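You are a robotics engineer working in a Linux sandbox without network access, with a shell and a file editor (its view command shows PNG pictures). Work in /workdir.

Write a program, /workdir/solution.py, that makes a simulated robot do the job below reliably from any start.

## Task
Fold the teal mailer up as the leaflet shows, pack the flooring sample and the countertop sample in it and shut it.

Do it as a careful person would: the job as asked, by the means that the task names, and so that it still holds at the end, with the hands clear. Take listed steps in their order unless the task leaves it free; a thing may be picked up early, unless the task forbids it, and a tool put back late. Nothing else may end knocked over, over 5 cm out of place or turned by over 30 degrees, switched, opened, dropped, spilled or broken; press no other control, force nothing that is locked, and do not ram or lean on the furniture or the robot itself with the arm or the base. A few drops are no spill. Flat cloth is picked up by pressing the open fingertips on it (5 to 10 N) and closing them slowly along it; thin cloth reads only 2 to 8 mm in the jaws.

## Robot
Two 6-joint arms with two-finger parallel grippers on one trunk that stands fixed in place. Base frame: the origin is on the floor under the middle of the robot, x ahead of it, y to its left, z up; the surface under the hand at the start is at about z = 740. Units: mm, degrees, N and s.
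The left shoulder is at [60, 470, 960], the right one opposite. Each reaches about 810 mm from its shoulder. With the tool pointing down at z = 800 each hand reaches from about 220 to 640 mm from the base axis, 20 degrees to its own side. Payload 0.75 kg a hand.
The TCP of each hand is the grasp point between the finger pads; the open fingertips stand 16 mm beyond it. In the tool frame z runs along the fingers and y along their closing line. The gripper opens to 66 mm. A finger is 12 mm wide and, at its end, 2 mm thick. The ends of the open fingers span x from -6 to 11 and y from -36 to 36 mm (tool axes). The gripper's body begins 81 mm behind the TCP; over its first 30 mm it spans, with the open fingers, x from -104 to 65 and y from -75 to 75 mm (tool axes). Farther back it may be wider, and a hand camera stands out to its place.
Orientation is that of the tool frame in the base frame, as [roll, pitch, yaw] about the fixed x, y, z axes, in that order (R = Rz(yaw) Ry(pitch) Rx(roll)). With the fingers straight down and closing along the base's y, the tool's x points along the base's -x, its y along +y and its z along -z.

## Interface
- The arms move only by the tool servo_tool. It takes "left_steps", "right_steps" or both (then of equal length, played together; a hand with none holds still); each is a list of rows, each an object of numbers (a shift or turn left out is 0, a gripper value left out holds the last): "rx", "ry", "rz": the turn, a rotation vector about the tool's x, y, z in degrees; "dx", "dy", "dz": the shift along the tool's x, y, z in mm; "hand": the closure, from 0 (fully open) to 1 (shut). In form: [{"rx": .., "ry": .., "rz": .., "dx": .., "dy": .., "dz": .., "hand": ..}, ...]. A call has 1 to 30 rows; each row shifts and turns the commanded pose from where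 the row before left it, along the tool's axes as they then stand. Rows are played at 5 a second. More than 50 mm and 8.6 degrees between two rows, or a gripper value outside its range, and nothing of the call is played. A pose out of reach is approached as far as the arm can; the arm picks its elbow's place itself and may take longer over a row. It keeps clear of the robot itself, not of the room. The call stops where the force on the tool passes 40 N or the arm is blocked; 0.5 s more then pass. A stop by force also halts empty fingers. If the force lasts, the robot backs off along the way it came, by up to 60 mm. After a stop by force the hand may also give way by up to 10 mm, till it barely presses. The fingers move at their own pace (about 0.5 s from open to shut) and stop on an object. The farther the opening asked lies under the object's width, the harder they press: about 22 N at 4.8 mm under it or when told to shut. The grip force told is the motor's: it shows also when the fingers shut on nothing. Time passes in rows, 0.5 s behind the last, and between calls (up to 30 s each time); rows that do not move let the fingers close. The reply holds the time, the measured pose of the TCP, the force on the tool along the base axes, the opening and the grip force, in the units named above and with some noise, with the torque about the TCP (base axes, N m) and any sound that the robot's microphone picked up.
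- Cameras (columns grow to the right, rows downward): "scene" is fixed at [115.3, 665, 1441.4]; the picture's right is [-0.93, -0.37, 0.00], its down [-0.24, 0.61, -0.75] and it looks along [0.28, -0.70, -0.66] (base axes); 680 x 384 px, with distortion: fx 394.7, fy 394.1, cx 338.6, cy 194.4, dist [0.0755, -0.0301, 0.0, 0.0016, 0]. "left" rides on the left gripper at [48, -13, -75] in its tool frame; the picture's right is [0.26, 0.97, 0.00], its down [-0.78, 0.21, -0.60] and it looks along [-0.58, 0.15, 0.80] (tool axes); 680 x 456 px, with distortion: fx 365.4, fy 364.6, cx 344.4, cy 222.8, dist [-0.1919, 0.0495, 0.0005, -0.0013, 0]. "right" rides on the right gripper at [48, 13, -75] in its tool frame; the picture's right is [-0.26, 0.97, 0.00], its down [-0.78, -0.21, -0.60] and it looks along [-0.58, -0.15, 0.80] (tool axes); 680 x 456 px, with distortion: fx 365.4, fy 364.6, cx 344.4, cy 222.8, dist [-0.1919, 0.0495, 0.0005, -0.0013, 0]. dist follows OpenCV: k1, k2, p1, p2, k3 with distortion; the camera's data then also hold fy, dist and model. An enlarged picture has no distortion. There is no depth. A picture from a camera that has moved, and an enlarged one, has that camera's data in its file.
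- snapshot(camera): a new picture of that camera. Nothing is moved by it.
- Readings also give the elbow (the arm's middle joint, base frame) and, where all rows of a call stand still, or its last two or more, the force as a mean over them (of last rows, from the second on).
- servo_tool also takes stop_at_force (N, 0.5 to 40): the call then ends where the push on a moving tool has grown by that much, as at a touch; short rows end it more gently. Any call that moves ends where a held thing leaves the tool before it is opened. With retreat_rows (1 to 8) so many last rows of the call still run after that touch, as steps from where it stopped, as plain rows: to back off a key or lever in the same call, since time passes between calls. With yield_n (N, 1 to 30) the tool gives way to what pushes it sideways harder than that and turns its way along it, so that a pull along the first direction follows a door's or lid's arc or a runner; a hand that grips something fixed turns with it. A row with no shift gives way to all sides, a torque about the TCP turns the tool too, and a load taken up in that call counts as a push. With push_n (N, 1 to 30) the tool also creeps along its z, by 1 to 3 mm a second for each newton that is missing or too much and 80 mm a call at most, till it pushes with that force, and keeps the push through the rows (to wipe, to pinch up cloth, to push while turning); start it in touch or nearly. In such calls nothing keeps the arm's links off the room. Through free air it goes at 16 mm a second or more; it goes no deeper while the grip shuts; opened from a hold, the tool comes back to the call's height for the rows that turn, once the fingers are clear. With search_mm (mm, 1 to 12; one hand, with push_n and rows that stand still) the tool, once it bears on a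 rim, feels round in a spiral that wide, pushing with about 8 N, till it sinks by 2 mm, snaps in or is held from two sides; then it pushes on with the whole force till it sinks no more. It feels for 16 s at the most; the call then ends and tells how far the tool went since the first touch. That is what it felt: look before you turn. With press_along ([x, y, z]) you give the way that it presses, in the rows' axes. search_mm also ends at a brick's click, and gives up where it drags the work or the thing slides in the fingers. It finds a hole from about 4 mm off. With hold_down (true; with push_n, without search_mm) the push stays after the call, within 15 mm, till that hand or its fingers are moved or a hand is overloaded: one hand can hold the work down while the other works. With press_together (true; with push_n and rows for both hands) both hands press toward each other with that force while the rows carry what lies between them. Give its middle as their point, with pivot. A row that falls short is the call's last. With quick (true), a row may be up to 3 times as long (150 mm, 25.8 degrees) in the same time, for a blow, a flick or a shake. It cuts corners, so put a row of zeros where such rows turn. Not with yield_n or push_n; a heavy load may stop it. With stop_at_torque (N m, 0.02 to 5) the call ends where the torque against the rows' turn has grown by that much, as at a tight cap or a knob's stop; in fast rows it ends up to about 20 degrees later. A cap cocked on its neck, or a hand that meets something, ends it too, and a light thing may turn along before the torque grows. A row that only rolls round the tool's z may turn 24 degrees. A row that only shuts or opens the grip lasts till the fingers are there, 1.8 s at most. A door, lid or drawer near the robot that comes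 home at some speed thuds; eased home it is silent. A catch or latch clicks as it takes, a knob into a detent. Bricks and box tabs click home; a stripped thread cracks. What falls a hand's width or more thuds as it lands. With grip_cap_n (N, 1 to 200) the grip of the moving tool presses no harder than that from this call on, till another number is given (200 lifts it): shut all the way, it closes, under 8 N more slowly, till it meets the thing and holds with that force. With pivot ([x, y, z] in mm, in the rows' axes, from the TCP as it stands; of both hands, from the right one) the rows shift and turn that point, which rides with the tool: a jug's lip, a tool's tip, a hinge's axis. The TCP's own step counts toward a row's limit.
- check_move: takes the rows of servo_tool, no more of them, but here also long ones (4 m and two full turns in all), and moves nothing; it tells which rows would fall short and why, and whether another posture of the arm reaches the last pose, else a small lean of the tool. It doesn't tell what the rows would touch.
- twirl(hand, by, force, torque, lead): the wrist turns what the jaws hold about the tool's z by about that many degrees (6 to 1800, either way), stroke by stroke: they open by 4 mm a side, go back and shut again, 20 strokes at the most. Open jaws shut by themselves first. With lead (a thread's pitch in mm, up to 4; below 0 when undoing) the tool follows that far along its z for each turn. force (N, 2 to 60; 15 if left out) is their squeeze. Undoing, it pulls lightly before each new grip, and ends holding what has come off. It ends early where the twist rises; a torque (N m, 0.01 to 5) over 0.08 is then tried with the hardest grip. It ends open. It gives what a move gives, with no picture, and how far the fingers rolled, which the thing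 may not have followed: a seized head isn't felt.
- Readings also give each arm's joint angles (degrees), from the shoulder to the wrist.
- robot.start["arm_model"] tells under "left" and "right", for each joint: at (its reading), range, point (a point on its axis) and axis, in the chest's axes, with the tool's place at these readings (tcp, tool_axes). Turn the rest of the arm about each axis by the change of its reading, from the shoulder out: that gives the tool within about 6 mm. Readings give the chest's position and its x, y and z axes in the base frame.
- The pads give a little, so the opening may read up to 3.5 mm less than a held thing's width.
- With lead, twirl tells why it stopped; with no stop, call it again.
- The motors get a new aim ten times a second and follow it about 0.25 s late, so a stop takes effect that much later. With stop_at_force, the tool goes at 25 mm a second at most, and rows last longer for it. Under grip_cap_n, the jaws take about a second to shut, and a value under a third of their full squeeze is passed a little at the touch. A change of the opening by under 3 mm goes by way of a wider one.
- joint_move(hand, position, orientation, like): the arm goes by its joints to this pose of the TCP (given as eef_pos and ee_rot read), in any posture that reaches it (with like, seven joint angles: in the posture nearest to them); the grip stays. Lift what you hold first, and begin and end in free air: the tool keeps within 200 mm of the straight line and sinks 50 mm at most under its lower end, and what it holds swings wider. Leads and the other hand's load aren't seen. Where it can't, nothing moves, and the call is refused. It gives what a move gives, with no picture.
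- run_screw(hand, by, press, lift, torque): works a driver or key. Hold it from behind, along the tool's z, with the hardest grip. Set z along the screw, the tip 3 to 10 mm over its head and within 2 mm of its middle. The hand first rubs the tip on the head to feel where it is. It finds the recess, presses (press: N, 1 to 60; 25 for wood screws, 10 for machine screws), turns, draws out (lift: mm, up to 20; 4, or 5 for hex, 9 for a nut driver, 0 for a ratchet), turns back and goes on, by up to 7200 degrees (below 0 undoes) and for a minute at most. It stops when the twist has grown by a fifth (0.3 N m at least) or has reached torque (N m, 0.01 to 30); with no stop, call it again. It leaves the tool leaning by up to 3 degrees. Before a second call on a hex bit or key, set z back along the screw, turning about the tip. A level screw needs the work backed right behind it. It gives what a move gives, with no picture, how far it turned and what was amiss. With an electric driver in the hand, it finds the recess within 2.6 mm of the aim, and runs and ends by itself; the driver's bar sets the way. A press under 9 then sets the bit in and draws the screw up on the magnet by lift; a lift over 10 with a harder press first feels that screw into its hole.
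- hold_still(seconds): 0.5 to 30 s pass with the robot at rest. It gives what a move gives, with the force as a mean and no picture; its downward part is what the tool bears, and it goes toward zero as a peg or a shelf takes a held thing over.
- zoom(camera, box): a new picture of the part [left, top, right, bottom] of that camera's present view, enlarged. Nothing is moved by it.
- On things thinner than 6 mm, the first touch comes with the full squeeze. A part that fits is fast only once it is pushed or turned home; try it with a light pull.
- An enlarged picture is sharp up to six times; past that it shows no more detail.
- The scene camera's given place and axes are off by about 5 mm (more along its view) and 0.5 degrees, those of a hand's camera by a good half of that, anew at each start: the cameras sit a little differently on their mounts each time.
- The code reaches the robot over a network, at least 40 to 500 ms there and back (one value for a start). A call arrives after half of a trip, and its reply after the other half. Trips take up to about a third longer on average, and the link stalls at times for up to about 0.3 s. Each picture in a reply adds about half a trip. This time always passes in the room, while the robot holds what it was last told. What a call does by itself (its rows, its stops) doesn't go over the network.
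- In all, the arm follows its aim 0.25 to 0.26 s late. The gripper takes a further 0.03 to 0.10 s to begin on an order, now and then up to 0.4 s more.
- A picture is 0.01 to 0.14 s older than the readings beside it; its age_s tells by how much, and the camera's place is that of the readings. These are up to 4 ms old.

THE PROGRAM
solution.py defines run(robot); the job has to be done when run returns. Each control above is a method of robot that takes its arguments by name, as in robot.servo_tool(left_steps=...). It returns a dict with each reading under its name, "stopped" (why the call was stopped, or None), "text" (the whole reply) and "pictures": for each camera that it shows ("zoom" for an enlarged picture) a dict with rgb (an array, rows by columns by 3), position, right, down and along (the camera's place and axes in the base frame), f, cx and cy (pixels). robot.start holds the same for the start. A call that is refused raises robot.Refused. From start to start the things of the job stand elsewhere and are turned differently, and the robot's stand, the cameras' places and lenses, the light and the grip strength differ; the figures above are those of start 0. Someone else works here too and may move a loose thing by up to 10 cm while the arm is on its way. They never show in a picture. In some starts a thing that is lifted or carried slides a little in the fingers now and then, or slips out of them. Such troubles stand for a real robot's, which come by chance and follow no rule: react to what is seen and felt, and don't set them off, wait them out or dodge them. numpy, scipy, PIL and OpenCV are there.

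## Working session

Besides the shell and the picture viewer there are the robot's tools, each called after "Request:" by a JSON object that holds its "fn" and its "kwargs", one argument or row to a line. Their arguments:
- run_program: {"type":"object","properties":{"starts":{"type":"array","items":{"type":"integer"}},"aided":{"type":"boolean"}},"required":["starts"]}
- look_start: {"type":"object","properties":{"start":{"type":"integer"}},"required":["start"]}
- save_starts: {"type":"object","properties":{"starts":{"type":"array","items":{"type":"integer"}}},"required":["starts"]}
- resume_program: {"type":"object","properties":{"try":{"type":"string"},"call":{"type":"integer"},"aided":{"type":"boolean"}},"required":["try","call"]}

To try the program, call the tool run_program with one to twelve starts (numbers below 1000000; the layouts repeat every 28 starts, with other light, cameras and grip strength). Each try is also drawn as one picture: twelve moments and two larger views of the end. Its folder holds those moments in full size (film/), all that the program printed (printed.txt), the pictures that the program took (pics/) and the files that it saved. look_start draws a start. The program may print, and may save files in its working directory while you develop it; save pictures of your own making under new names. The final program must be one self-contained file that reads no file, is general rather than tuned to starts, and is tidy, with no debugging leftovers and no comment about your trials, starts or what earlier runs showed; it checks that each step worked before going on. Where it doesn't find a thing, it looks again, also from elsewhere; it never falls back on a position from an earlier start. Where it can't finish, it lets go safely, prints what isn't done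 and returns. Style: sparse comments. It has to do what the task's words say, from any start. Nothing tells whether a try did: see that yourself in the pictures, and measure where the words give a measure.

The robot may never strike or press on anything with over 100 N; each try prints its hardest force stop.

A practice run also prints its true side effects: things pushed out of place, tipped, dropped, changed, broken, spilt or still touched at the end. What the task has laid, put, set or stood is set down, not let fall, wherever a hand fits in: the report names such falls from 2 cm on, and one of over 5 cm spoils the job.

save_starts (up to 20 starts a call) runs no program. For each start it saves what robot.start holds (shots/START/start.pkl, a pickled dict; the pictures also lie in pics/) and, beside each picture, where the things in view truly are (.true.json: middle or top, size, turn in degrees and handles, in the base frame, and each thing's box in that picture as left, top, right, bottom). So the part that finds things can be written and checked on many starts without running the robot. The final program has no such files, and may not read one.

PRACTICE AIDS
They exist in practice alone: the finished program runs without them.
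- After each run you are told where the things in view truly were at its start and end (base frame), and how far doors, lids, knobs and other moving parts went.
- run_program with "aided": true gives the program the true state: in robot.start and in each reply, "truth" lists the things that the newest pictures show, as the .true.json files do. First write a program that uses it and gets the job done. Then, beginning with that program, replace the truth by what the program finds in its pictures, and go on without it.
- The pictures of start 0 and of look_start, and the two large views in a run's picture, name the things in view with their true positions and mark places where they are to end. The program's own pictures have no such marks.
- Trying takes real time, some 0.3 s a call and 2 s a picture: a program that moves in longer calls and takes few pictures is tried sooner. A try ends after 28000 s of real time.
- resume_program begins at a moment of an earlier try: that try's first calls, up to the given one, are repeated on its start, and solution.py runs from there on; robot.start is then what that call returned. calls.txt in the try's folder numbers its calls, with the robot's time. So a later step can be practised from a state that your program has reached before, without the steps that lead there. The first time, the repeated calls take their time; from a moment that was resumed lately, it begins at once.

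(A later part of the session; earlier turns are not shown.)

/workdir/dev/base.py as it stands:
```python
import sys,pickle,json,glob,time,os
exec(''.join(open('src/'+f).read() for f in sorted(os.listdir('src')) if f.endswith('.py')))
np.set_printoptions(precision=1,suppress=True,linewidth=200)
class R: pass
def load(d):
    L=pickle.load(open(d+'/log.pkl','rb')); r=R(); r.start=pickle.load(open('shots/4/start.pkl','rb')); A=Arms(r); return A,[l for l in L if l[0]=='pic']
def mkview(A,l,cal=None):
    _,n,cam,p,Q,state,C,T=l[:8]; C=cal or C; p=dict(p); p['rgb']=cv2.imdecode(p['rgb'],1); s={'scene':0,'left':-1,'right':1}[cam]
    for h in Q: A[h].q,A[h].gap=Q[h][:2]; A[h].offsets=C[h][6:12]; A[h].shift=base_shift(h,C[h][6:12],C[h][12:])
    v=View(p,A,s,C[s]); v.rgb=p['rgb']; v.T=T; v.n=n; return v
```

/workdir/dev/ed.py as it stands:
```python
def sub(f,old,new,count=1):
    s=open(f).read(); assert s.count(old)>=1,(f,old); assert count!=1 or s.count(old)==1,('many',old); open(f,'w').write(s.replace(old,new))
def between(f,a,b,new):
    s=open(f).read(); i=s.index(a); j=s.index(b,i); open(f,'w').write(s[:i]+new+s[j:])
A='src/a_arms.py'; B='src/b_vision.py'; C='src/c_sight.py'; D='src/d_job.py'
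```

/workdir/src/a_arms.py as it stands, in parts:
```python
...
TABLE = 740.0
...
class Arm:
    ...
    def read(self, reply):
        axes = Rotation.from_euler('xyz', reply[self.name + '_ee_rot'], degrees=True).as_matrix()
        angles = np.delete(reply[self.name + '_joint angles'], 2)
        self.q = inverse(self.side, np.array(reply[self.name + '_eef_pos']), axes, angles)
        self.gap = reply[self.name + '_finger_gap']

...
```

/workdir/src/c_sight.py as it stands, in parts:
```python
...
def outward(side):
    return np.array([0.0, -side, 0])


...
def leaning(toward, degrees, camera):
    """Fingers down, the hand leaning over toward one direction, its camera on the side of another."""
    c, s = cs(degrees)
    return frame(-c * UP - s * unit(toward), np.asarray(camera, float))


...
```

```bash
cd /workdir && sed -n 322,460p src/d_job.py
```

```text
        self.arms.go(side, (*at(-52, 0, 55), FREE), at(-52), swing=7)
        self.arms.go(side, *[(*at(t), push(t)) for t in (*range(-38, 106, 13), 120, 130, 140)], step=12)
        self.arms.go(side, at(150, 20), at(162, 10), (at(180, 0)[0] + 1.5 * self.v, axes, 0), rest=25)
        if self.arms[side].gap > 4:
            self.state = bent(self.state, {('front ear', side): 100})
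        self.arms.go(side, at(160, 18), *map(at, (140, 120, 100, 85)), at(85, None, 60), step=15)

    def fold_front_ear(self, side):
        def action():
            self.bring(FOR_EARS)
            self.hold_front(-side, 42)
            self.sweep_front_ear(side)
            self.arms.release(-side, 40)
            self.rest(LEFT, RIGHT)
            self.look()

        self.until(f'fold the {NAME[side]} front ear', action, lambda: self.angle(('front ear', side)) > 80)

    def pry_side(self, side):
        inner = 'inner', side

        def action():
            self.bring(FOR_EARS, 24)
            self.pry(inner, 0, 1, 9)
            self.rest(side)

        self.until(f'lift the {NAME[side]} side flap', action, lambda: self.stands(inner, 4, 25), 5)

    # ------------------------------------------------------------ back and side walls

    def haul_back_wall(self):
        """Pinches the left back ear and swings the wall up by it till the ear meets the floor; keeps hold."""
        arm, start = self.arms[LEFT], max(0, self.angle('back'))
        arm.tip = TIP
        ear = lambda t: self.at(-87, HALF_DEPTH + 39 * (cs(t)[0] - cs(t)[1]), 1.5 + 39 * (cs(t)[0] + cs(t)[1]))
        axes = lambda t: self.along(min(t, 88) - 46)
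        self.arms.go(LEFT, (ear(start) + 70 * UP, axes(max(35, start)), 30, FREE), (ear(start) + 25 * UP,), (ear(start), axes(start)))
        self.arms.settle(LEFT)
        self.arms.grip(LEFT)
        off = arm.point - ear(start)
        self.arms.go(LEFT, *[(ear(t) + off, axes(t), 0, -UP * np.interp(t, (40, 80), (2, 10))) for t in np.linspace(start, 95, 13)[1:]],
                     step=2.5, swing=2)
        self.arms.calm(LEFT)

    def raise_back_wall(self):
        self.until('take hold of the front wall', lambda: self.hold_front(RIGHT, 40), lambda: self.arms[RIGHT].opening == 0)
        self.carry(RIGHT, FOR_SIDE[RIGHT])
        self.arms.press(RIGHT, 16)
        self.look()
        for _ in range(3):
            self.haul_back_wall()
            if self.stands('back', 84, 100):
                self.arms.release(RIGHT, 40, 90)
                return self.arms.press(LEFT, 21)
            self.arms.release(LEFT)
            self.stands('back', 20, 60)
        raise Failed('could not raise the back wall')

    def ease_back_wall(self, degrees):
        """Lets the held wall lean out a little, as the side wall's rim must pass inside it."""
        arm, hinge, spin = self.arms[LEFT], self.at(0, HALF_DEPTH, 1.5), rot(self.u, -degrees)
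        self.arms.go(LEFT, (hinge + spin @ (arm.stay() - hinge), spin @ arm.axes, None, -7 * UP), step=1.5)
        self.arms.settle(LEFT)
        self.arms.calm(LEFT)
        self.state[MAILER.index['back']] -= degrees

    def lean_lid_back(self):
        """Bends the lid back, so that its wings are out of the side flaps' way."""
        self.arms[RIGHT].tip = TIP
        at = lambda t, u, r, off=0: self.at(u, HALF_DEPTH - r * cs(t)[1] - off * cs(t)[0], 66.7 + r * cs(t)[0] - off * cs(t)[1])
        place = self.state[[0, 1, 5]]
        for _ in range(3):
            self.arms.go(RIGHT, (at(15, 65, 145), self.along(22, 30), 0, FREE), (at(8, -5, 145),), swing=7)
            self.arms.go(RIGHT, *[(at(t, -5, 150, 6),) for t in np.linspace(0, -60, 8)], step=7, rest=20)
            self.arms.go(RIGHT, *[(at(t, -5, 145, 6),) for t in np.linspace(-60, -15, 4)], (at(0, 95, 150),), step=15)
            self.stand_back(RIGHT)
            self.look(anywhere('lid', -32, -60, 10))
            if not self.lies_at(place, 20):
                self.hold_front(RIGHT, 40)
                self.carry(RIGHT, place)
                self.arms.release(RIGHT, 40, 90)
                self.rest(RIGHT)
                self.look()
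            if self.angle('lid') < -22:
                return
        raise Failed('could not bend the lid back')

    def lift_side(self, side):
        """Gets a finger under the side flap and creases the outer wall upright."""
        self.arms[side].tip = TIP + (0, np.sign(self.along(0)[:, 1] @ self.u) * side * OPENING / 2, 0)

        def at(u, z, tilt=45, inward=0):
            return self.at(side * u, -8, z), self.along(0, side * tilt), OPENING, -inward * side * self.u

        def arc(t):
            radius = np.interp(t, (0, 45), (122, 106))
            return at(95 + radius * cs(t)[0], 4 + radius * cs(t)[1], 45, 2 * cs(t)[1])

        self.arms.go(side, at(240, 110, 30), at(240, 25), at(238, 8), swing=7)
        self.arms.skim(side, self.at(side * 219, -8, 0), 3.5)
        self.arms.go(side, *map(arc, (8, 16, 24, 32, 42, 52, 62, 72, 82, 92)), step=6)
        self.arms.wait(4)
        self.arms.go(side, arc(70), arc(50), at(200, 75), at(235, 90, 40), step=12)

    def roll_side(self, side):
        """Rolls the inner wall over the ears and down, and works its tabs into their slots."""
        arms, arm = self.arms, self.arms[side]
        arm.tip = TIP

        def at(u, z, tilt, gap, inward=0, down=0):
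            """A waypoint that has the inner fingertip at (u, z)."""
            c, s = gap / 2 * np.array(cs(tilt))
            return self.at(side * (u + c), -8, z - s), self.along(8, side * tilt), gap, -inward * side * self.u - down * UP

        arms.go(side, at(215, 115, 45, OPENING), at(205, 66, 45, OPENING), swing=7)
        arms.go(side, *[at(u, z, 45, OPENING, 2 * (u < 100)) for u, z in ((175, 70), (150, 84), (128, 87), (88, 86), (72, 89))], step=6)
        arms.settle(side, 2)
        # The finger must drag away from the creases, or only the inner one bends.
        arms.go(side, at(59, 80, 38, 47, 3, 2), at(54, 66, 27, 46, 2, 3), at(56, 52, 18, 41, 1, 3), at(62, 39, 10, 33, 0, 3),
                step=3, swing=2.5)
        # The rim's crease has to take a set, or it holds the tabs up.
        arms.wait(18)
        arms.go(side, at(64, 26, 0, 30, 2, 2), at(64, 10, 0, 30), step=5)
        arms.settle(side, 2)
        for _ in range(3):
            gaps = (*range(29, 13, -1), *np.arange(13, 5.9, -.5))
            arms.go(side, *[at(94 - g, np.interp(g, (6, 30), (12, 10)), 0, g) for g in gaps], step=3, rest=2)
            wall = np.r_[arm.point[:2], arm.goal[2]]
            arms.go(side, *[(wall - .3 * k * UP, None, 6 + .3 * k) for k in range(20)])
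            if 'click' in arms.heard:
                break
            arms.go(side, at(64, 10, 0, 30))
        rim = np.r_[wall[:2], TABLE + 69] - 2.5 * side * self.u
        arms.go(side, (wall, None, 20), (rim + 12 * UP,), (rim + 12 * UP, None, 0), (rim + 3 * UP,), step=12)
        arms.settle(side, 2)
        arms.go(side, *[(rim - 2 * UP, None, None, -force * UP) for force in (4, 10, 15, 19)], rest=4)
        arms.go(side, (rim, None, None, FREE), (rim + 30 * UP,))

    def look_at_side(self, side, *expected):
```

```bash
cd /workdir && cat src/b_vision.py
```

```text
# ---------------------------------------------------------------- shapes

def mirrored(points):
    return [(-u, v) for u, v in points]


def symmetric(points):
    return points + mirrored(points)[::-1]


def blank():
    """The die-cut: for each panel its parent, a point on its crease, the way out from that, and its outline."""
    panels = {
        'floor': (None, None, None, symmetric([(93.3, -56.6), (93.3, 56.6)])),
        'front': ('floor', (0, -56.6), (0, -1), symmetric([(90, -121.6), (90, -56.6)])),
        'back': ('floor', (0, 56.6), (0, 1), symmetric([(90, 56.6), (90, 121.8)])),
        'lid': ('back', (0, 121.8), (0, 1), symmetric([(81.8, 121.8), (81.8, 231)])),
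        'tuck': ('lid', (0, 231), (0, 1), symmetric([(77, 231), (77, 270), (70.3, 283), (56, 290)])),
    }
    for side in NAME:
        for name, parent, crease, outline in (
            ('front ear', 'front', 90, [(90, -119), (114.5, -118.8), (140.2, -103.5), (140.2, -61), (90, -61)]),
            ('back ear', 'back', 90, [(90, 61), (140.2, 61), (140.2, 103.5), (114.5, 118.5), (90, 118.5)]),
            ('outer', 'floor', 93.3, [(93.3, -58), (158.3, -58), (158.3, 58), (93.3, 58)]),
            ('rim', ('outer', side), 158.3, [(158.3, -53.8), (165, -53.8), (165, 53.8), (158.3, 53.8)]),
            ('inner', ('rim', side), 165, [(165, -53.8), (226, -51.2), (226, 51.2), (165, 53.8)]),
            ('wing', 'lid', 81.8, [(81.8, 125), (100, 129), (122.5, 149.5), (136.5, 169), (136.5, 204), (81.8, 225)]),
        ):
            panels[name, side] = parent, (side * crease, 0), (side, 0), outline if side > 0 else mirrored(outline)[::-1]
    return panels


def placed(axes, point):
    return np.r_[np.c_[axes, point], [[0, 0, 0, 1]]]


class Shape:
    """Flat faces with points along their edges. A state begins with x, y, z, two tilts and the yaw."""

    def __init__(self, outlines, half_thickness):
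        self.outlines = [np.c_[outline, np.zeros(len(outline)), np.ones(len(outline))] for outline in outlines]
        self.half = half_thickness
        points = []
        for face, outline in enumerate(self.outlines):
            for a, b in zip(outline, np.roll(outline, -1, 0)):
                count = int(np.linalg.norm(b - a) / 6)
                points += [(face, a + (b - a) * (k + .5) / count, [*unit(b - a)]) for k in range(count)]
        self.face, self.points, self.tangents = map(np.array, zip(*points))

    @staticmethod
    def base(state):
        return placed(turn((0, 0, state[5])) @ turn((*state[3:5], 0)), state[:3])

    def edges(self, state, eye):
        """The edge points on the side that faces the eye, their tangents and the faces' normals toward the eye."""
        frames = self.frames(state)[self.face, :3]
        points = np.einsum('nij,nj->ni', frames, self.points)
        facing = np.sign(((eye - points) * frames[..., 2]).sum(1))[:, None]
        tangents = np.einsum('nij,nj->ni', frames, self.tangents) * facing
        return points + frames[..., 2] * facing * self.half, tangents

    def covers(self, state, eye, points):
        """Whether the rays from the eye through the points meet the shape."""
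        covered = np.zeros(points.shape[:-1], bool)
        for face, outline in zip(self.frames(state), self.outlines):
            origin, rays = (eye - face[:3, 3]) @ face[:3, :3], (points - eye) @ face[:3, :3]
            reach = (np.sign(origin[2]) * self.half - origin[2]) / (rays[..., 2] + 1e-9)
            sides = np.roll(outline, -1, 0) - outline
            inward = np.c_[-sides[:, 1], sides[:, 0]]
            spots = origin[:2] + rays[..., :2] * reach[..., None]
            covered |= (reach > 0) & (spots @ inward.T >= (outline[:, :2] * inward).sum(1)).all(-1)
        return covered

    def silhouette(self, state, eye):
        """The edge points on the outline as seen from the eye: their numbers, places and outward directions."""
        points, tangents = self.edges(state, eye)
        outward = np.cross(tangents, eye - points)
        outward /= np.linalg.norm(outward, axis=1)[:, None]
        covered = self.covers(state, eye, points[:, None] + outward[:, None] * np.array([2, 3.5, 6, -3])[:, None])
        index = np.nonzero(~covered[:, :3].any(1) & covered[:, 3])[0]
        return index, points[index], outward[index]


class Mailer(Shape):
    """The state goes on with the angle of each crease."""
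    colour, blur = 'teal', 1.6

    def __init__(self):
        self.panels = blank()
        self.index = {name: 5 + k for k, name in enumerate(self.panels) if k}
        super().__init__([panel[3] for panel in self.panels.values()], 1.5)

    def frames(self, state):
        frames = {'floor': self.base(state) @ placed(np.eye(3), 1.5 * UP)}
        for name, (parent, crease, out, _) in list(self.panels.items())[1:]:
            fold = turn(np.array([out[1], -out[0], 0]) * state[self.index[name]])
            crease = np.array([*crease, 0])
            frames[name] = frames[parent] @ placed(fold, crease - fold @ crease)
        return np.array(list(frames.values()))


class Block(Shape):
    """A sample, known by its top face."""
    colour, blur = 'warm', 3

    def __init__(self, name, length, width, height):
        self.name, self.length, self.width, self.height = name, length, width, height
        super().__init__([symmetric([(length / 2, -width / 2), (length / 2, width / 2)])], 0)

    def frames(self, state):
        return (self.base(state) @ placed(np.eye(3), self.height * UP))[None]


MAILER = Mailer()
SAMPLES = {RIGHT: Block('flooring sample', 100, 48, 16), LEFT: Block('countertop sample', 85, 52, 17)}


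# ---------------------------------------------------------------- pictures

class View:
    """A picture with its camera's pose, its colour maps and a mask of what the robot leaves clear."""

    def __init__(self, picture, arms, side, calibration):
        self.side = side
        u, _, vt = np.linalg.svd(np.c_[picture['right'], picture['down'], picture['along']])
        self.read_pose = placed(u @ vt, picture['position'])
        self.q = arms[side].q.copy() if side else None
        self.focal = np.array([picture['f'], picture.get('fy', picture['f'])])
        self.centre = np.array([picture['cx'], picture['cy']])
        self.dist = picture.get('dist', np.zeros(5))
        self.pose = self.corrected(calibration)
        red, green, blue = cv2.GaussianBlur(picture['rgb'].astype(np.float32), (0, 0), .8).transpose(2, 0, 1) + 6
        cast = np.median(np.clip(red / blue, .75, 1.15)[green < 1.25 * red])
        self.maps = {'teal': np.clip((np.log(green / red) - .22) / .36, 0, 1),
                     'warm': np.clip(6 * (red - 1.12 * cast * blue) / np.percentile(green, 80), 0, 2)}
        self.clear = np.ones(red.shape, np.float32)
        spheres = np.r_[arms[LEFT].spheres(), arms[RIGHT].spheres()]
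        pixels, scale = self.project(spheres[:, :3])
        for pixel, radius, k in zip(pixels, spheres[:, 3], scale):
            if 0 < k < self.focal[0] / (radius + 20):
                cv2.circle(self.clear, tuple(np.round(pixel).astype(int)), int(1.1 * k * radius + 2), 0, -1)

    def corrected(self, calibration):
        """The camera's true pose, given the errors of its mount and then those of its arm's joints."""
        mount = placed(turn(calibration[3:6]), calibration[:3])
        if not self.side:
            return self.read_pose @ mount
        read, true = (placed(*forward(self.side, q)[::-1]) for q in (self.q, self.q + calibration[6:12]))
        true[:3, 3] += base_shift(self.side, calibration[6:12], calibration[12:])
        return true @ np.linalg.inv(read) @ self.read_pose @ mount

    @property
    def eye(self):
        return self.pose[:3, 3]

    def project(self, points, pose=None):
        """The pixels of points, and the pixels per mm there (0 for points far outside the view)."""
        pose = self.pose if pose is None else pose
        local = (points - pose[:3, 3]) @ pose[:3, :3]
        depth = np.maximum(local[..., 2], 1)
        x, y = np.clip(local[..., 0] / depth, -1.7, 1.7), np.clip(local[..., 1] / depth, -1.7, 1.7)
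        k1, k2, p1, p2, _ = self.dist
        r2 = x * x + y * y
        gain = 1 + k1 * r2 + k2 * r2 * r2
        x, y = x * gain + 2 * p1 * x * y + p2 * (r2 + 2 * x * x), y * gain + p1 * (r2 + 2 * y * y) + 2 * p2 * x * y
        return np.stack([x, y], -1) * self.focal + self.centre, self.focal[0] / depth * (r2 < 2.8) * (depth > 1)

    @staticmethod
    def sample(image, pixels):
        pixels = pixels.astype(np.float32)
        return cv2.remap(image, pixels[..., 0], pixels[..., 1], cv2.INTER_LINEAR)

    def contrast(self, colour, inside, outside):
        """How much more of the colour there is at the inner points than at the outer ones, where both are clear."""
        pixels = self.project(inside)[0], self.project(outside)[0]
        clear = (self.sample(self.clear, pixels[0]) * self.sample(self.clear, pixels[1])) > .99
        rise = (PLATE_TOP - outside[..., 2]) / (self.eye[2] - outside[..., 2])
        clear &= (rise < 0) | (outside[..., 0] + rise * (self.eye[0] - outside[..., 0]) > PLATE_EDGE)
        return (self.sample(self.maps[colour], pixels[0]) - self.sample(self.maps[colour], pixels[1])) * clear, clear

    def overlap(self, shape, state):
        """The area of the shape's picture that has its colour, less the area that has not, in square mm."""
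        pixels, scale = self.project(shape.edges(state, self.eye)[0])
        mask = np.zeros(self.clear.shape, np.uint8)
        for face in range(len(shape.outlines)):
            cv2.fillPoly(mask, [np.round(8 * pixels[shape.face == face]).astype(np.int32)], 1, shift=3)
        return (mask * self.clear * (2 * self.maps[shape.colour] - 1)).sum() / max(scale.mean(), .3) ** 2

    def match(self, shape, state, radius):
        """Looks across the outline for the colour's edge, up to radius away."""
        index, points, outward = shape.silhouette(state, self.eye)
        if not len(index):
            return Match(self, index, np.zeros((0, 2)), np.zeros((0, 2)), 0)
        offsets = np.linspace(-radius, radius, 33)
        width = np.maximum(radius / 6, shape.blur / np.maximum(self.project(points)[1], .1))[:, None, None]
        line = points[:, None] + outward[:, None] * offsets[:, None]
        contrast, clear = self.contrast(shape.colour, line - outward[:, None] * width, line + outward[:, None] * width)
        best = (contrast * (1 - .4 * (offsets / radius) ** 2)).argmax(1)
        rows = np.arange(len(index))
        seen = clear[:, 8:25].all(1)
        found = seen & (contrast[rows, best] > .35) & (best % 32 > 0)
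        points, outward = line[rows, best][found], outward[found]
        pixels = self.project(points)[0]
        along = self.project(points + shape.edges(state, self.eye)[1][index[found]])[0] - pixels
        normals = along[:, ::-1] * [1, -1]
        normals /= ((self.project(points + outward)[0] - pixels) * normals).sum(1)[:, None]
        return Match(self, index[found], pixels, normals, seen.sum())


class Match(namedtuple('Match', 'view index pixels normals tried')):
    """Edge points of a shape found in a view."""

    def misses(self, shape, state, pose=None):
        points = shape.edges(state, self.view.eye)[0][self.index]
        return ((self.view.project(points, pose)[0] - self.pixels) * self.normals).sum(1)


def solve(misses, start, prior, spread, scale, rounds=2):
    """Robust least squares with a Gaussian prior."""
    x, free = start.copy(), np.nonzero(spread)[0]
    for _ in range(rounds):
        miss = misses(x)
        slopes = np.array([misses(x + .02 * np.eye(len(x))[k]) - miss for k in free]).T / .02
        weights = .15 / (scale ** 2 + miss ** 2)
        information = slopes.T * weights @ slopes + np.diag(spread[free] ** -2.0)
        x[free] -= np.linalg.solve(information, slopes.T @ (weights * miss) + (x - prior)[free] / spread[free] ** 2)
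    return x


Fit = namedtuple('Fit', 'state hits share matches')


def track(shape, views, prior, spread, radii=(14, 9, 6, 4, 3)):
    """Fits the shape's outline to the colour edges near it."""
    state = prior
    for radius in radii:
        matches = [view.match(shape, state, radius) for view in views]
        state = solve(lambda x: np.concatenate([m.misses(shape, x) for m in matches]), state, prior, spread, max(1, radius / 3))
    hits = sum((np.abs(m.misses(shape, state)) < 2.5).sum() for m in matches)
    return Fit(state, hits, hits / max(1, sum(m.tried for m in matches)), matches)


def search(shape, views, state, shifts, turns, margin):
    """The state, among those shifted and turned on the table, whose outline has the colour inside and not outside."""
    best = -np.inf, state
    for angle in turns:
        turned = state + np.eye(len(state))[5] * angle
        scores = np.zeros(len(shifts))
        for view in views:
            _, points, outward = shape.silhouette(turned, view.eye)
            keep = slice(None, None, 1 + len(points) // 90)
            points, outward = points[keep] + shifts[:, None], outward[keep] * margin
            contrast, clear = view.contrast(shape.colour, points - outward, points + outward)
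            scores += (np.minimum(contrast, 1) - .3 * clear).mean(1)
        if scores.max() > best[0]:
            best = scores.max(), turned + np.r_[shifts[scores.argmax()], np.zeros(len(state) - 3)]
    return best[1]


def grid(reach_x, reach_y, step):
    x, y = np.meshgrid(np.arange(-reach_x, reach_x + 1, step), np.arange(-reach_y, reach_y + 1, step))
    return np.c_[x.ravel(), y.ravel(), np.zeros(x.size)]
```

```bash
cd /workdir && cat src/c_sight.py; cat dev/vp.py; cat dev/mk.py
```

```text
# ---------------------------------------------------------------- keeping track of things

SCENE = 0
AHEAD = np.array([1.0, 0, 0])
# How far off a camera's mount (mm, degrees), an arm's joints (degrees) and its tool (mm) may be.
ERRORS = {SCENE: np.array([5, 5, 9, .5, .5, .5]),
          **dict.fromkeys(NAME, np.array([3, 3, 3, .35, .35, .35, 1.5, 1.5, 1.5, 3, 3, 3, 3, 5, 2]))}
# Poses that calibrate a hand: its place, the way it leans, by how much, and the side of its camera.
# Directions are (ahead, outward, up).
TOUR = (((-50, 70, 60), (0, 1), 0, (0, 1)), ((10, 60, 160), (0, 1), 15, (-1, 0)),
        ((50, 130, 60), (0, 1), 0, (-1, 0)), ((70, 80, 90), (-1, 0), 25, (-1, 0)),
        ((60, 170, 80), (.5, 1), 45, (-1, 0)), ((70, 90, 140), (.3, 1), 60, (-1, 0)),
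        ((40, 90, 140), (0, 1), 20, (-1, 0)), ((0, 30, 110), (0, 1), 28, (-.2, -1)),
        ((20, 100, 130), (0, 1), 10, (1, 1)), ((150, 80, 130), (0, 1), 25, (1, 0)))


def outward(side):
    return np.array([0.0, -side, 0])


def sided(side, ahead, out, up=0):
    return ahead * AHEAD + out * outward(side) + up * UP


def leaning(toward, degrees, camera):
    """Fingers down, the hand leaning over toward one direction, its camera on the side of another."""
    c, s = cs(degrees)
    return frame(-c * UP - s * unit(toward), np.asarray(camera, float))


def bent(state, angles):
    state = state.copy()
    for crease, angle in angles.items():
        state[MAILER.index[crease]] = angle
    return state


def anywhere(crease, expected, low, high):
    """Guesses for the angle of a crease, the expected one first."""
    return [{crease: angle} for angle in (expected, *range(low, high + 1, 10))]


class Sight:
    """The cameras' calibration and the mailer's state as last seen."""

    def __init__(self, robot):
        self.robot, self.arms = robot, Arms(robot)
        self.calibration = {camera: np.zeros(len(spread)) for camera, spread in ERRORS.items()}
        self.state = np.r_[320, -20, TABLE, 0, 0, -90, np.zeros(len(MAILER.index))]
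        self.scene = self.view(SCENE)

    def angle(self, crease):
        return self.state[MAILER.index[crease]]

    def view(self, camera):
        name = NAME.get(camera, 'scene')
        return View(self.robot.snapshot(camera=name)['pictures'][name], self.arms, camera, self.calibration[camera])

    def zoomed(self, shape, state):
        """The scene camera's view, enlarged around a thing."""
        pixels = self.scene.project(shape.edges(state, self.scene.eye)[0])[0]
        size = np.array(self.scene.clear.shape[::-1])
        low = np.clip(pixels.min(0) - 16, 0, size - 70)
        box = [int(k) for k in (*low, *np.clip(pixels.max(0) + 16, low + 60, size - 1))]
        picture = self.robot.zoom(camera='scene', box=box)['pictures']['zoom']
        return View(picture, self.arms, SCENE, self.calibration[SCENE])

    def rest(self, *sides, out=260, ahead=320):
        """Takes hands to the sides, from where their cameras see the mailer."""
        for side in sides:
            self.arms[side].tip = TIP
        self.arms.together({side: [(sided(side, ahead, out, TABLE + 170), leaning(AHEAD, 0, outward(side)), OPENING, FREE)]
                            for side in sides}, swing=7, rest=1)

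    def stand_back(self, *sides):
        """Takes hands to where their cameras see the mailer with its lid up."""
        for side in sides:
            self.arms[side].tip = TIP
        self.arms.together({side: [(sided(side, self.state[0] + 25, 335, TABLE + 230), leaning(outward(side), 8, outward(side)),
                                    OPENING, FREE)] for side in sides}, swing=7, rest=1)

    def outline(self, view):
        """The flat blank's outline in the view of a camera that is not yet calibrated."""
        state = search(MAILER, [view], self.state, grid(48, 48, 6), range(-12, 13, 3), 8)
        loose = abs(view.side)
        return track(MAILER, [view], state, np.r_[20, 20, 8 * loose, 3 * loose, 3 * loose, 8, np.zeros(len(state) - 6)])

    def find_blank(self):
        for out, ahead in ((260, 320), (180, 420), (340, 280)):
            self.rest(LEFT, RIGHT, out=out, ahead=ahead)
            views = [self.view(camera) for camera in ERRORS]
            self.state[[0, 1, 5]] = 320, -20, -90
            self.state = search(MAILER, views, self.state, grid(156, 228, 12), range(-66, 67, 6), 12)
            if sum(fit.hits > 60 and fit.share > .7 for fit in map(self.outline, views)) > 1:
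                return
        raise Failed('the mailer was not found')

    def tour(self):
        """Views of the blank from many postures of both arms, or None if it was moved meanwhile."""
        middle = np.r_[np.clip(self.state[:2], (290, -50), (340, 50)), TABLE]
        views = [self.zoomed(MAILER, self.state), self.view(LEFT), self.view(RIGHT)]
        for side in NAME:
            for place, toward, degrees, camera in TOUR:
                axes = leaning(sided(side, *toward), degrees, sided(side, *camera))
                self.arms.go(side, (middle + sided(side, *place), axes), swing=7, rest=2)
                views.append(self.view(side))
            self.rest(side)
        views.append(self.zoomed(MAILER, self.state))
        first, last = self.outline(views[0]), self.outline(views[-1])
        return views if np.abs(first.state - last.state).max() < 5 else None

    def adjust(self, matches, scales):
        """Finds the cameras' and arms' errors, with the blank's place, that explain all the outlines seen."""
        cuts = np.cumsum([6, *map(len, ERRORS.values())])[:-1]

        def misses(x):
            place, *errors = np.split(x, cuts)
            state, errors = np.r_[place, self.state[6:]], dict(zip(ERRORS, errors))
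            return np.concatenate([m.misses(MAILER, state, m.view.corrected(errors[m.view.side])) for m in matches])

        spread = np.concatenate([(30, 30, 0, 0, 0, 10), *ERRORS.values()])
        x = np.concatenate([self.state[:6], *self.calibration.values()])
        prior = x * (np.arange(len(x)) < 6)
        for scale in scales:
            x = solve(misses, x, prior, spread, scale, 1)
        self.state[:6], *errors = np.split(x, cuts)
        self.calibration = dict(zip(ERRORS, errors))
        return np.median(np.abs(misses(x)))

    def calibrate(self):
        for _ in range(3):
            self.find_blank()
            views = self.tour()
            if views is None:
                continue
            self.adjust([fit.matches[0] for fit in map(self.outline, views) if fit.share > .7], (30, 10, 3, 1.5))
            for view in (*views, self.scene):
                view.pose = view.corrected(self.calibration[view.side])
            if self.adjust([view.match(MAILER, self.state, 4) for view in views], (1, 1)) < 1.2:
                break
        else:
            raise Failed('the cameras could not be calibrated on the mailer')
        for side in NAME:
            arm, errors = self.arms[side], self.calibration[side]
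            arm.offsets, arm.shift = errors[6:12], base_shift(side, errors[6:12], errors[12:])

    def fit(self, views, state, guesses):
        """Picks the best of each list of guesses at creases, then fits the mailer's outline."""
        spread = np.r_[8, 8, .7, 1.2, 1.2, 3, np.where(state[6:] == 90, 0, 4)]
        for _ in range(2 if guesses else 1):
            for options in guesses:
                states = [bent(state, option) for option in options]
                scores = np.array([sum(view.overlap(MAILER, s) for view in views) for s in states])
                scores[0] += 150
                state = states[scores.argmax()]
                spread = bent(spread, dict.fromkeys(options[0], 10))
            state[2:5] = TABLE, 0, 0
            fit = track(MAILER, views, state, spread)
            state = fit.state
        return fit

    def look(self, *guesses):
        """Brings the mailer's state up to date; tells how far it lay from where it was thought to be."""
        for _ in range(2):
            views = [self.zoomed(MAILER, self.state), self.view(LEFT), self.view(RIGHT)]
            fit = self.fit(views, self.state.copy(), guesses)
            if fit.share < .75:
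                moved = search(MAILER, views, fit.state, grid(120, 120, 8), range(-35, 36, 5), 9)
                fit = max(fit, self.fit(views, moved, guesses), key=lambda f: f.hits)
            if fit.share > .5 and fit.hits > 40:
                shift, self.state = np.linalg.norm((fit.state - self.state)[[0, 1, 5]] * (1, 1, 2)), fit.state
                return shift
        raise Failed('the mailer was lost from sight')

    def fit_sample(self, shape, view, state, whole=True):
        """The sample's state if the view shows it near the given one, else None."""
        fit = track(shape, [view], state, np.array([10, 10, 1, 0, 0, 12]), (12, 9, 6, 4, 3))
        return fit.state if fit.share > .8 and fit.hits > (.86 if whole else .2) * len(shape.points) else None

    def find_sample(self, shape, side):
        """Looks for a sample on the table, on its own side first; gives its state."""
        for hand in (side, -side):
            for ahead, out in ((360, 330), (440, 250), (350, 440), (300, 200)):
                self.arms.go(hand, (sided(hand, ahead, out, TABLE + 240), leaning(AHEAD, 25, -AHEAD), OPENING), swing=7, rest=2)
                view = self.view(hand)
                guess = search(shape, [view, self.view(SCENE)], np.r_[sided(hand, 390, 290, TABLE), 0, 0, 0],
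                               grid(208, 272, 8), range(0, 180, 15), 6)
                state = self.fit_sample(shape, view, guess)
                if state is None and np.linalg.norm((guess[:3] - shoulder(hand))[:2]) < 530:
                    above = np.r_[np.clip(guess[0] - 15, 260, 520), guess[1], TABLE + 180]
                    self.arms.go(hand, (above, leaning(AHEAD, 0, -AHEAD)), swing=7, rest=2)
                    view = self.view(hand)
                    state = self.fit_sample(shape, view, search(shape, [view], guess, grid(60, 60, 5), range(0, 180, 10), 6))
                if state is not None:
                    return state
            self.rest(hand)
        raise Failed(f'the {shape.name} was not found')
exec(open('dev/base.py').read())
from PIL import Image
A,P=load('runs/080_start2'); out=[]
l=[p for p in P if p[1]>=603][0]; l2=[p for p in P if p[1]>=604][0]
side90={(n,s):90 for n in('front ear','back ear','outer','rim','inner') for s in(1,-1)}
base=bent(np.r_[340,0,740,0,0,-90,np.zeros(16)],{**side90,'front':89,'back':85})
states=[bent(base,{'lid':-35}),bent(base,{'lid':-8,'tuck':62}),bent(base,{'lid':-8,'tuck':62,('wing',1):100,('wing',-1):100}),bent(base,{'lid':98,'tuck':80,('wing',1):100,('wing',-1):100})]
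V={-1:mkview(A,l),1:mkview(A,l2)}
for dx,o,h,lean in ((25,335,230,8),(25,335,230,0),(45,335,230,8),(10,335,230,8),(25,300,230,5),(25,300,260,0),(25,280,250,-5),(40,280,250,-5),(40,260,280,-10)):
  r=[]
  for side in(1,-1):
    v=V[side]; p,R=forward(side,v.q); H=np.linalg.inv(placed(R,p))@v.read_pose
    ax=leaning(outward(side),lean,outward(side)); pose=placed(ax,sided(side,340+dx,o,740+h)-ax@TIP)@H
    for st in states:
        i,pts,ow=MAILER.silhouette(st,pose[:3,3]); px=v.project(pts+3*ow,pose)[0]; r.append('%.2f'%(v.sample(v.clear,px[None])>.99).mean())
  print(dx,o,h,lean,*r)
"""mk.py [last step] | mk.py first last try [extra.py]: builds solution.py with the overlay"""
import sys,os,pickle
a=sys.argv[1:]; s=''.join(open('src/'+f).read() for f in sorted(os.listdir('src')) if f.endswith('.py'))
if a==['final']: open('solution.py','w').write(s); sys.exit()
s+=open('dev/over.py').read()
if len(a)==1: s+='LAST=%s\n'%a[0]
if len(a)>2:
    l=[l for l in pickle.load(open('runs/%s/log.pkl'%a[2],'rb')) if l[0]=='step' and l[2]==int(a[0])][0]
    s+='FIRST=%s; LAST=%s; RESUME=%r\n'%(a[0],a[1],(l[4],l[5])); print('resume',a[2],'call',l[4])
    for f in a[3:]: s+=open(f).read()
open('solution.py','w').write(s)
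```

```bash
cd /workdir && sed -i 's/^for dx,o,h,lean in .*/for dx,o,h,lean in ((25,335,230,8),(10,335,230,14),(10,335,230,20),(10,335,200,20),(10,335,200,28),(10,350,230,20),(10,320,230,20),(0,335,180,30),(10,335,260,14)):/' dev/vp.py && python3 dev/vp.py; cat dev/over.py; cat dev/dry2.py; cat dev/base.py; cat dev/lg.py
```

```text
25 335 230 8 0.65 0.65 0.63 0.58 0.64 0.68 0.68 0.60
10 335 230 14 0.67 0.68 0.69 0.61 0.63 0.70 0.71 0.63
10 335 230 20 0.69 0.70 0.70 0.64 0.66 0.72 0.73 0.67
10 335 200 20 0.68 0.68 0.67 0.62 0.65 0.71 0.70 0.66
10 335 200 28 0.73 0.72 0.71 0.68 0.71 0.74 0.74 0.71
10 350 230 20 0.69 0.69 0.70 0.63 0.68 0.73 0.73 0.67
10 320 230 20 0.70 0.70 0.71 0.64 0.64 0.72 0.73 0.66
0 335 180 30 0.72 0.73 0.73 0.69 0.64 0.75 0.75 0.72
10 335 260 14 0.68 0.68 0.69 0.62 0.65 0.70 0.71 0.64


# ================= development overlay =================
import pickle,time,traceback,sys,zlib,base64
np.set_printoptions(precision=1,suppress=True,linewidth=200)
LOG=[]; DRY=False; RESUME=None; FIRST=0; LAST=99
class Spy:
    """counts calls, logs the truth, hides it from the program"""
    def __init__(s,robot):
        s.r=robot; s.start=robot.start; s.Refused=robot.Refused; s.n=0; s.moved=0; s.t=robot.start.get('t',0); s.T={}; s.job=None; s.see(robot.start)
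    def see(s,r):
        s.t=r.get('t',s.t); s.T={t['name']:t for t in r.get('truth') or []}
    def where(s):
        f=sys._getframe(2); o=[]
        while f and f.f_code.co_name!='run': o.append((f.f_code.co_name,f.f_lineno)); f=f.f_back
        return o[::-1]
    def __getattr__(s,name):
        def call(**k):
            try: r=getattr(s.r,name)(**k)
            except s.Refused as e: s.n+=1; LOG.append(('refused',s.n,str(e),s.where())); raise
            s.n+=1; s.see(r); j=s.job
            if not j or DRY: return r
            if name in('snapshot','zoom'):
                p=dict(next(iter(r['pictures'].values()))); p['rgb']=cv2.imencode('.jpg',p['rgb'],[1,93])[1]
                LOG.append(('pic',s.n,k['camera'],p,{h:(a.q.copy(),a.gap) for h,a in j.arms.arm.items()},j.state.copy(),{k:v.copy() for k,v in j.calibration.items()},s.T,s.where()))
            else:
                if name=='servo_tool': s.moved=s.n
                for a in j.arms.arm.values(): a.read(r)
                LOG.append(('move',s.n,s.t,name,[h for h in NAME if NAME[h]+'_steps' in k],{h:(a.point,a.goal,a.axes,a.gap,np.array(r[a.name+'_contact_force']),a.q.copy(),a.shift.copy()) for h,a in j.arms.arm.items()},j.state.copy(),s.T,s.where(),r.get('stopped'),r.get('heard'),r['text'] if r.get('stopped') or 'reach' in r['text'] else ''))
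            return r
        return call
def dump(j):
    sc=dict(vars(j.scene),maps=None,clear=np.zeros(j.scene.clear.shape,bool))
    return base64.b85encode(zlib.compress(pickle.dumps(({k:v for k,v in vars(j).items() if k not in('robot','arms','scene')},{h:dict(vars(a),command=tuple(a.command)) for h,a in j.arms.arm.items()},sc))))
def restore(spy):
    spy.n,blob=RESUME; V,A,sc=pickle.loads(zlib.decompress(base64.b85decode(blob))); j=Job.__new__(Job); vars(j).update(V); j.robot=spy; j.arms=Arms(spy); j.scene=View.__new__(View); vars(j.scene).update(sc)
    for h,a in j.arms.arm.items(): vars(a).update(A[h]); a.command=Row(*a.command); DRY or a.read(spy.start)
    return j
_fit=Sight.fit; _sample=Sight.fit_sample; _init=Failed.__init__
def fit(s,*a):
    f=_fit(s,*a); LOG.append(('fit',s.robot.n,f.state.copy(),0,f.hits,f.share,[(len(m.index),m.tried) for m in f.matches])); return f
def fit_sample(s,shape,*a,**k):
    f=_sample(s,shape,*a,**k); LOG.append(('sample',s.robot.n,shape.name,(a[1] if f is None else f).copy(),int(f is not None),0)); return f
def init(s,why): _init(s,why); LOG.append(('failed',SPY[0].n,why)); DRY and DRY.failed(why)
Sight.fit=fit; Sight.fit_sample=fit_sample; Failed.__init__=init; SPY=[]
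def run(robot):
    t0=time.time(); spy=robot if isinstance(robot,Spy) else Spy(robot); SPY.append(spy); name=''
    try:
        j=spy.job=restore(spy) if RESUME else Job(spy)
        for k,(name,step) in list(enumerate(j.steps()))[FIRST:LAST+1]:
            LOG.append(('step',spy.n,k,name,spy.moved,dump(j))); step()
            if DRY: DRY.report(name)
        LOG.append(('step',spy.n,k+1,'end',spy.moved,dump(j)))
    except Failed as e:
        print('FAILED',name,e)
        if DRY: raise
    except Exception as e:
        print('CRASH',repr(e),[(f.name,f.lineno) for f in traceback.extract_tb(e.__traceback__)][1:])
        if DRY: raise
    finally:
        print('real',round(time.time()-t0),'t',round(spy.t))
        if not DRY: pickle.dump(LOG,open('log.pkl','wb'))
"""python3 dev/dry2.py [start]: run solution.py on a kinematic fake; prints the least margins per step"""
import sys,pickle,numpy as np,builtins
sys.path.insert(0,'.'); import solution as S
from scipy.spatial.transform import Rotation as Rot
st=pickle.load(open('shots/%s/start.pkl'%(sys.argv[1:] or ['4'])[0],'rb'))
RANGE={s:np.delete(np.array(st['arm_model'][h]['range']),2,0) for s,h in S.NAME.items()}
def grid(x,y,z): return np.array([[a,b,c] for a in np.linspace(*x) for b in np.linspace(*y) for c in np.linspace(*z)])
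BODY=np.r_[grid((-18,21,3),(-75,75,9),(-105,-72,3)),grid((-104,-38,4),(-25,25,3),(-140,-100,2)),grid((40,65,2),(-10,10,2),(-92,-68,2)),grid((-40,40,3),(-35,35,3),(-230,-111,5))]
FING=np.array([[x*t+5.5*(1-t),s*(33+30*t),16-68*t] for t in np.linspace(0,1,8) for x in(-25,31) for s in(1,-1)])
LIM=dict(reach=25,dq=5,lim=12,q5=15,low=35,plate=20,hands=35,row=0,far=20)
class Fake:
    class Refused(Exception): pass
    def __init__(s): s.start=dict(st); s.cmd=None; s.m={}; s.t=0; s.t0=0; s.cap=False
    def note(s,k,v):
        if v<s.m.get(k,(1e9,))[0]: s.m[k]=(v,'%s:%d'%[w for w in spy.where() if w[1]>LINE and w[0] not in('call','<lambda>','servo_tool')][-1])
    def attach(s):
        if s.cmd is None: A=spy.job.arms; s.cmd={k:A[k].command[:2] for k in S.NAME}; s.q={k:A[k].q.copy() for k in S.NAME}; s.g={k:0 for k in S.NAME}
    def reply(s):
        if spy.job is None: return dict(pictures=st['pictures'])
        s.attach(); r=dict(heard='click',t=s.t,stopped=None,text='t:',pictures={**st['pictures'],'zoom':st['pictures']['scene']})
        for k,h in S.NAME.items():
            p,R=S.forward(k,s.q[k]); r[h+'_eef_pos']=p; r[h+'_ee_rot']=Rot.from_matrix(R).as_euler('xyz',degrees=True); r[h+'_joint angles']=np.insert(s.q[k],2,0); r[h+'_contact_force']=np.zeros(3); r[h+'_finger_gap']=66*(1-s.g[k]) if s.g[k]<1 else 60. if s.cap else 49. if any(w[0] in('pack','make_room') for w in spy.where()) else 6.
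        return r
    def servo_tool(s,left_steps=None,right_steps=None,**kw):
        s.attach(); s.cap=kw.get('grip_cap_n',1 if s.cap else 200)<20; W={k:w for k,w in ((-1,left_steps),(1,right_steps)) if w}; s.t+=.7
        for i in range(len(next(iter(W.values())))):
            s.t+=.2
            for k,w in W.items():
                h=S.NAME[k][0]; r=w[i]; p,R=s.cmd[k]; d=np.array([r[x] for x in ('dx','dy','dz')]); t=np.array([r[x] for x in ('rx','ry','rz')])
                s.note('row',min(50-np.linalg.norm(d),(8.6-np.linalg.norm(t))*5))
                p=p+R@d; R=R@S.turn(t); s.cmd[k]=(p,R); s.g[k]=r['hand']; a=spy.job.arms[k]
                s.note(h+'reach',603-np.linalg.norm(p-R[:,2]*199.8-S.shoulder(k)))
                q=S.inverse(k,p,R,s.q[k]); s.note(h+'dq',25-np.abs(q-s.q[k]).max()); lim=np.minimum(q-RANGE[k][:,0],RANGE[k][:,1]-q); s.note(h+'lim%d'%(lim.argmin()+1),lim.min()); s.note(h+'q5',abs(q[4]))
                g=S.gravity(q); q=q+S.SAG*g-a.slack*(S.FRICTION+.1*abs(g))-a.load; P,Q=a.pose(q)
                H=809 if k<0 and any(w[0]=='hold_rim' for w in spy.where()) else 740
                if P[2]<H: q=a.joints(P+[0,0,H-P[2]],Q,q)
                s.q[k]=q
            B={}
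            for k in S.NAME:
                h=S.NAME[k][0]; p,R=S.forward(k,s.q[k]); B[k]=p+BODY@R.T; s.note(h+'far',610-(B[k][:,0]-.25*(B[k][:,2]-740)).max())
                s.note(h+'low',B[k][:,2].min()-740); p,R=s.cmd[k]; K=p+np.r_[BODY,FING]@R.T; s.note(h+"plate",np.maximum(K[:,0]-175,K[:,2]-830).min())
            s.note('hands',np.linalg.norm(B[1][:,None]-B[-1],axis=2).min())
        return s.reply()
    def joint_move(s,**k): return s.reply()
    def hold_still(s,seconds): s.t+=seconds; return s.reply()
    def zoom(s,**k): return s.reply()
    snapshot=zoom
    def failed(s,why): builtins.print('   Failed:',why,spy.where()[-4:])
    def report(s,name):
        builtins.print(name,'..%d %.0fs'%(spy.n,s.t-s.t0),' '.join('%s=%.0f@%s'%(k,*v) for k,v in s.m.items() if v[0]<[x for j,x in LIM.items() if j in k][0])); s.m={}; s.t0=s.t

import json,glob
T={}
for p in glob.glob('shots/%s/pics/*.true.json'%(sys.argv[1:] or ['4'])[0]):
    t=json.load(open(p)); T.update({x['name']:x for x in (t if isinstance(t,list) else t.get('things',t))})
LINE=S.Sight.__init__.__code__.co_firstlineno
def look(s,*guesses):
    for g in guesses: s.state=S.bent(s.state,g[0])
    return 0
def calibrate(s):
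    m=T['teal mailer']; s.state[[0,1,5]]=*m['centre'][:2],m['yaw']; s.rest(-1,1); s.tour()
S.Sight.outline=lambda s,v:S.Fit(s.state,0,0,0); S.Sight.look=look; S.Sight.calibrate=calibrate; S.Sight.view=lambda s,c:getattr(s,'scene',None) or S.View(st['pictures']['scene'],s.arms,0,np.zeros(6)); S.Sight.zoomed=lambda *a:None
S.search=lambda shape,*a:np.r_[T[shape.name]['centre'][:2],740,0,0,T[shape.name]['yaw']]
S.Sight.fit_sample=lambda s,shape,v,state,**k:state
f=Fake(); spy=S.Spy(f); S.DRY=f; S.run(spy)
import sys,pickle,json,glob,time,os
exec(''.join(open('src/'+f).read() for f in sorted(os.listdir('src')) if f.endswith('.py')))
np.set_printoptions(precision=1,suppress=True,linewidth=200)
class R: pass
def load(d):
    L=pickle.load(open(d+'/log.pkl','rb')); r=R(); r.start=pickle.load(open('shots/4/start.pkl','rb')); A=Arms(r); return A,[l for l in L if l[0]=='pic']
def mkview(A,l,cal=None):
    _,n,cam,p,Q,state,C,T=l[:8]; C=cal or C; p=dict(p); p['rgb']=cv2.imdecode(p['rgb'],1); s={'scene':0,'left':-1,'right':1}[cam]
    for h in Q: A[h].q,A[h].gap=Q[h][:2]; A[h].offsets=C[h][6:12]; A[h].shift=base_shift(h,C[h][6:12],C[h][12:])
    v=View(p,A,s,C[s]); v.rgb=p['rgb']; v.T=T; v.n=n; return v
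"""lg.py RUN [s] : steps+events | lg.py RUN m lo hi : moves | lg.py RUN f lo hi : fits"""
import sys,pickle,glob,numpy as np
NAME={1:'right',-1:'left'}
SHORT={'front wall':'front','back wall':'back','lid':'lid','tuck flap':'tuck'}
for s_,w_ in NAME.items(): SHORT.update({w_+' front ear':('front ear',s_),w_+' back ear':('back ear',s_),w_+' outer wall':('outer',s_),w_+' wall top':('rim',s_),w_+' inner wall':('inner',s_),w_+' lid wing':('wing',s_)})
ORDER=['front','back','lid','tuck']+[(n,s) for s in (1,-1) for n in('front ear','back ear','outer','rim','inner','wing')]
def tag(k): return k[0] if isinstance(k,str) else 'LR'[k[1]>0]+''.join(w[0] for w in k[0].split())
def tang(T): return {SHORT[n[12:]]:t['now'] for n,t in T.items() if n[12:] in SHORT and 'now' in t}
def read(d):
    L=pickle.load(open('runs/%s/log.pkl'%d,'rb')); T={}; out=[]
    for l in L:
        if l[0] in('move','pic'): T={**T,**l[7]}
        out.append((l,T))
    return out
def pose(T):
    m=T.get('teal mailer'); return 'M%.0f,%.0f,%.0f/%.0f/%.0f'%(*m['centre'],m['yaw'],m['tilt']) if m else 'M?'
def local(T,p):
    m=T['teal mailer']; a=np.radians(m['yaw']); d=p-[*m['centre'][:2],740]; return np.array([d[0]*np.cos(a)+d[1]*np.sin(a),-d[0]*np.sin(a)+d[1]*np.cos(a),d[2]])
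def elocal(st,p,rel=False):
    a=np.radians(st[5]); d=p-(0 if rel else np.r_[st[:2],740]); return np.array([d[0]*np.cos(a)+d[1]*np.sin(a),-d[0]*np.sin(a)+d[1]*np.cos(a),d[2]])
def place(w): return '>'.join(n for n,_ in w if n not in('<lambda>','until','action','go','together','play','call','view','zoomed','<listcomp>'))[-42:]
f3=lambda v:'%.0f,%.0f,%.0f'%tuple(v)
def changed(T,last):
    A=tang(T); s=' '.join('%s=%.0f'%(tag(k),A[k]) for k in ORDER if k in A and abs(A[k]-last.get(k,0))>=1); last.update({k:v for k,v in A.items() if abs(v-last.get(k,0))>=1}); return s
if __name__=='__main__':
  for d in sorted(glob.glob('runs/'+sys.argv[1])):
    d=d[5:]; mode=(sys.argv[2:] or 's')[0]; lo,hi=map(int,(sys.argv[3:]+['0','9999'])[:2] if len(sys.argv)!=4 else (sys.argv[3],9999)); last={}; print('==',d); t=0; g=None; w=[]
    for l,T in read(d):
        if l[0]=='move': t=l[2]
        if l[0] in('move','pic'): w=l[8]
        if l[0]=='fit' and g is None and 'teal mailer' in T: m=T['teal mailer']; g=l[2][[0,1,5]]-[*m['centre'][:2],m['yaw']]
        if not lo<=l[1]<=hi: continue
        if l[0]=='step': print('%d t%.0f %s %s -> [%d %s]'%(l[1],t,pose(T),changed(T,last) if mode=='s' else '',l[2],l[3]))
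        elif l[0] in('failed','refused'): print('  ',l[1],'!!',l[2][:90],place(w))
        elif l[0]=='move':
            if mode=='m':
                print(l[1],place(l[8])[-22:],*['%s(%s e%s F%s g%.1f)'%('LR'[h>0],f3(elocal(l[6],a[0])),f3(elocal(l[6],a[0]-a[1],1)),f3(elocal(l[6],a[4],1)),a[3]) for h,a in l[5].items() if h in l[4] or 'both' in sys.argv],pose(T),changed(T,last),l[9] or '',l[10] or '')
            elif l[10] or l[9] and 'held' not in l[9]: print('  ',l[1],place(l[8]),l[10] or '',(l[9] or '')[:60])
        elif l[0]=='fit' and mode in 'fe':
            m=T.get('teal mailer'); A=tang(T); e=l[2][[0,1,5]]-[*m['centre'][:2],m['yaw']]-g; bad=['%s %.0f/%.0f'%(tag(k),l[2][6+i],A[k]) for i,k in enumerate(ORDER) if k in A and abs(l[2][6+i]-A[k])>(4 if mode=='f' else 10)]
            if mode=='f' or bad or np.abs(e).max()>3: print('  ',l[1],place(w)[-26:],'%.1f,%.1f,%.1f'%tuple(e),'hits %d %.2f'%l[4:6],*bad)
        elif l[0]=='sample' and mode in 'fes':
            s=T.get(l[2]); print('  ',l[1],l[2][:5],place(w)[-12:],f3(l[3][[0,1,5]]),'true',s and f3([*s['centre'][:2],s['yaw']]),l[4],'%.2f'%l[5])
```

```bash
cd /workdir && python3 - <<'E'
exec(open('dev/ed.py').read())
sub(C,"self.state[0] + 25, 335, TABLE + 230), leaning(outward(side), 8, outward(side))","self.state[0] + 10, 335, TABLE + 220), leaning(outward(side), 24, outward(side))")
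E
python3 dev/mk.py && time python3 dev/dry2.py
```

```text
finding the mailer ..25 75s 
making room ..29 15s 
right back ear ..85 89s hands=28@fold:1092 rlim2=11@pry:1059
left back ear ..131 72s hands=28@fold:1092 llim2=11@pry:1059
front wall ..184 105s lq5=12@press_on:945 hands=29@fold:1090
right front ear ..201 55s rplate=11@sweep_front_ear:1139 lplate=8@hold_front:1003
left front ear ..212 38s rplate=8@hold_front:1003 lplate=11@sweep_front_ear:1139
prying the right side flap ..237 36s 
prying the left side flap ..262 36s 
back wall ..278 38s rplate=8@hold_front:1003 lplate=8@raise_back_wall:1192 llim2=10@haul_back_wall:1175
leaning the lid back ..283 23s rreach=17@lean_lid_back:1212 lplate=10@lean_lid_back:1211
right side wall ..310 85s lplate=17@ease_back_wall:1200 hands=14@roll_side:1261
left side wall ..347 110s hands=15@roll_side:1261
packing the samples ..390 77s 
tuck flap ..405 50s 
right wing ..416 40s 
left wing ..427 40s 
shutting the lid ..458 60s 
real 18 t 1043
real	0m19.116s
user	0m18.:00s
sys	0m0.093s
```

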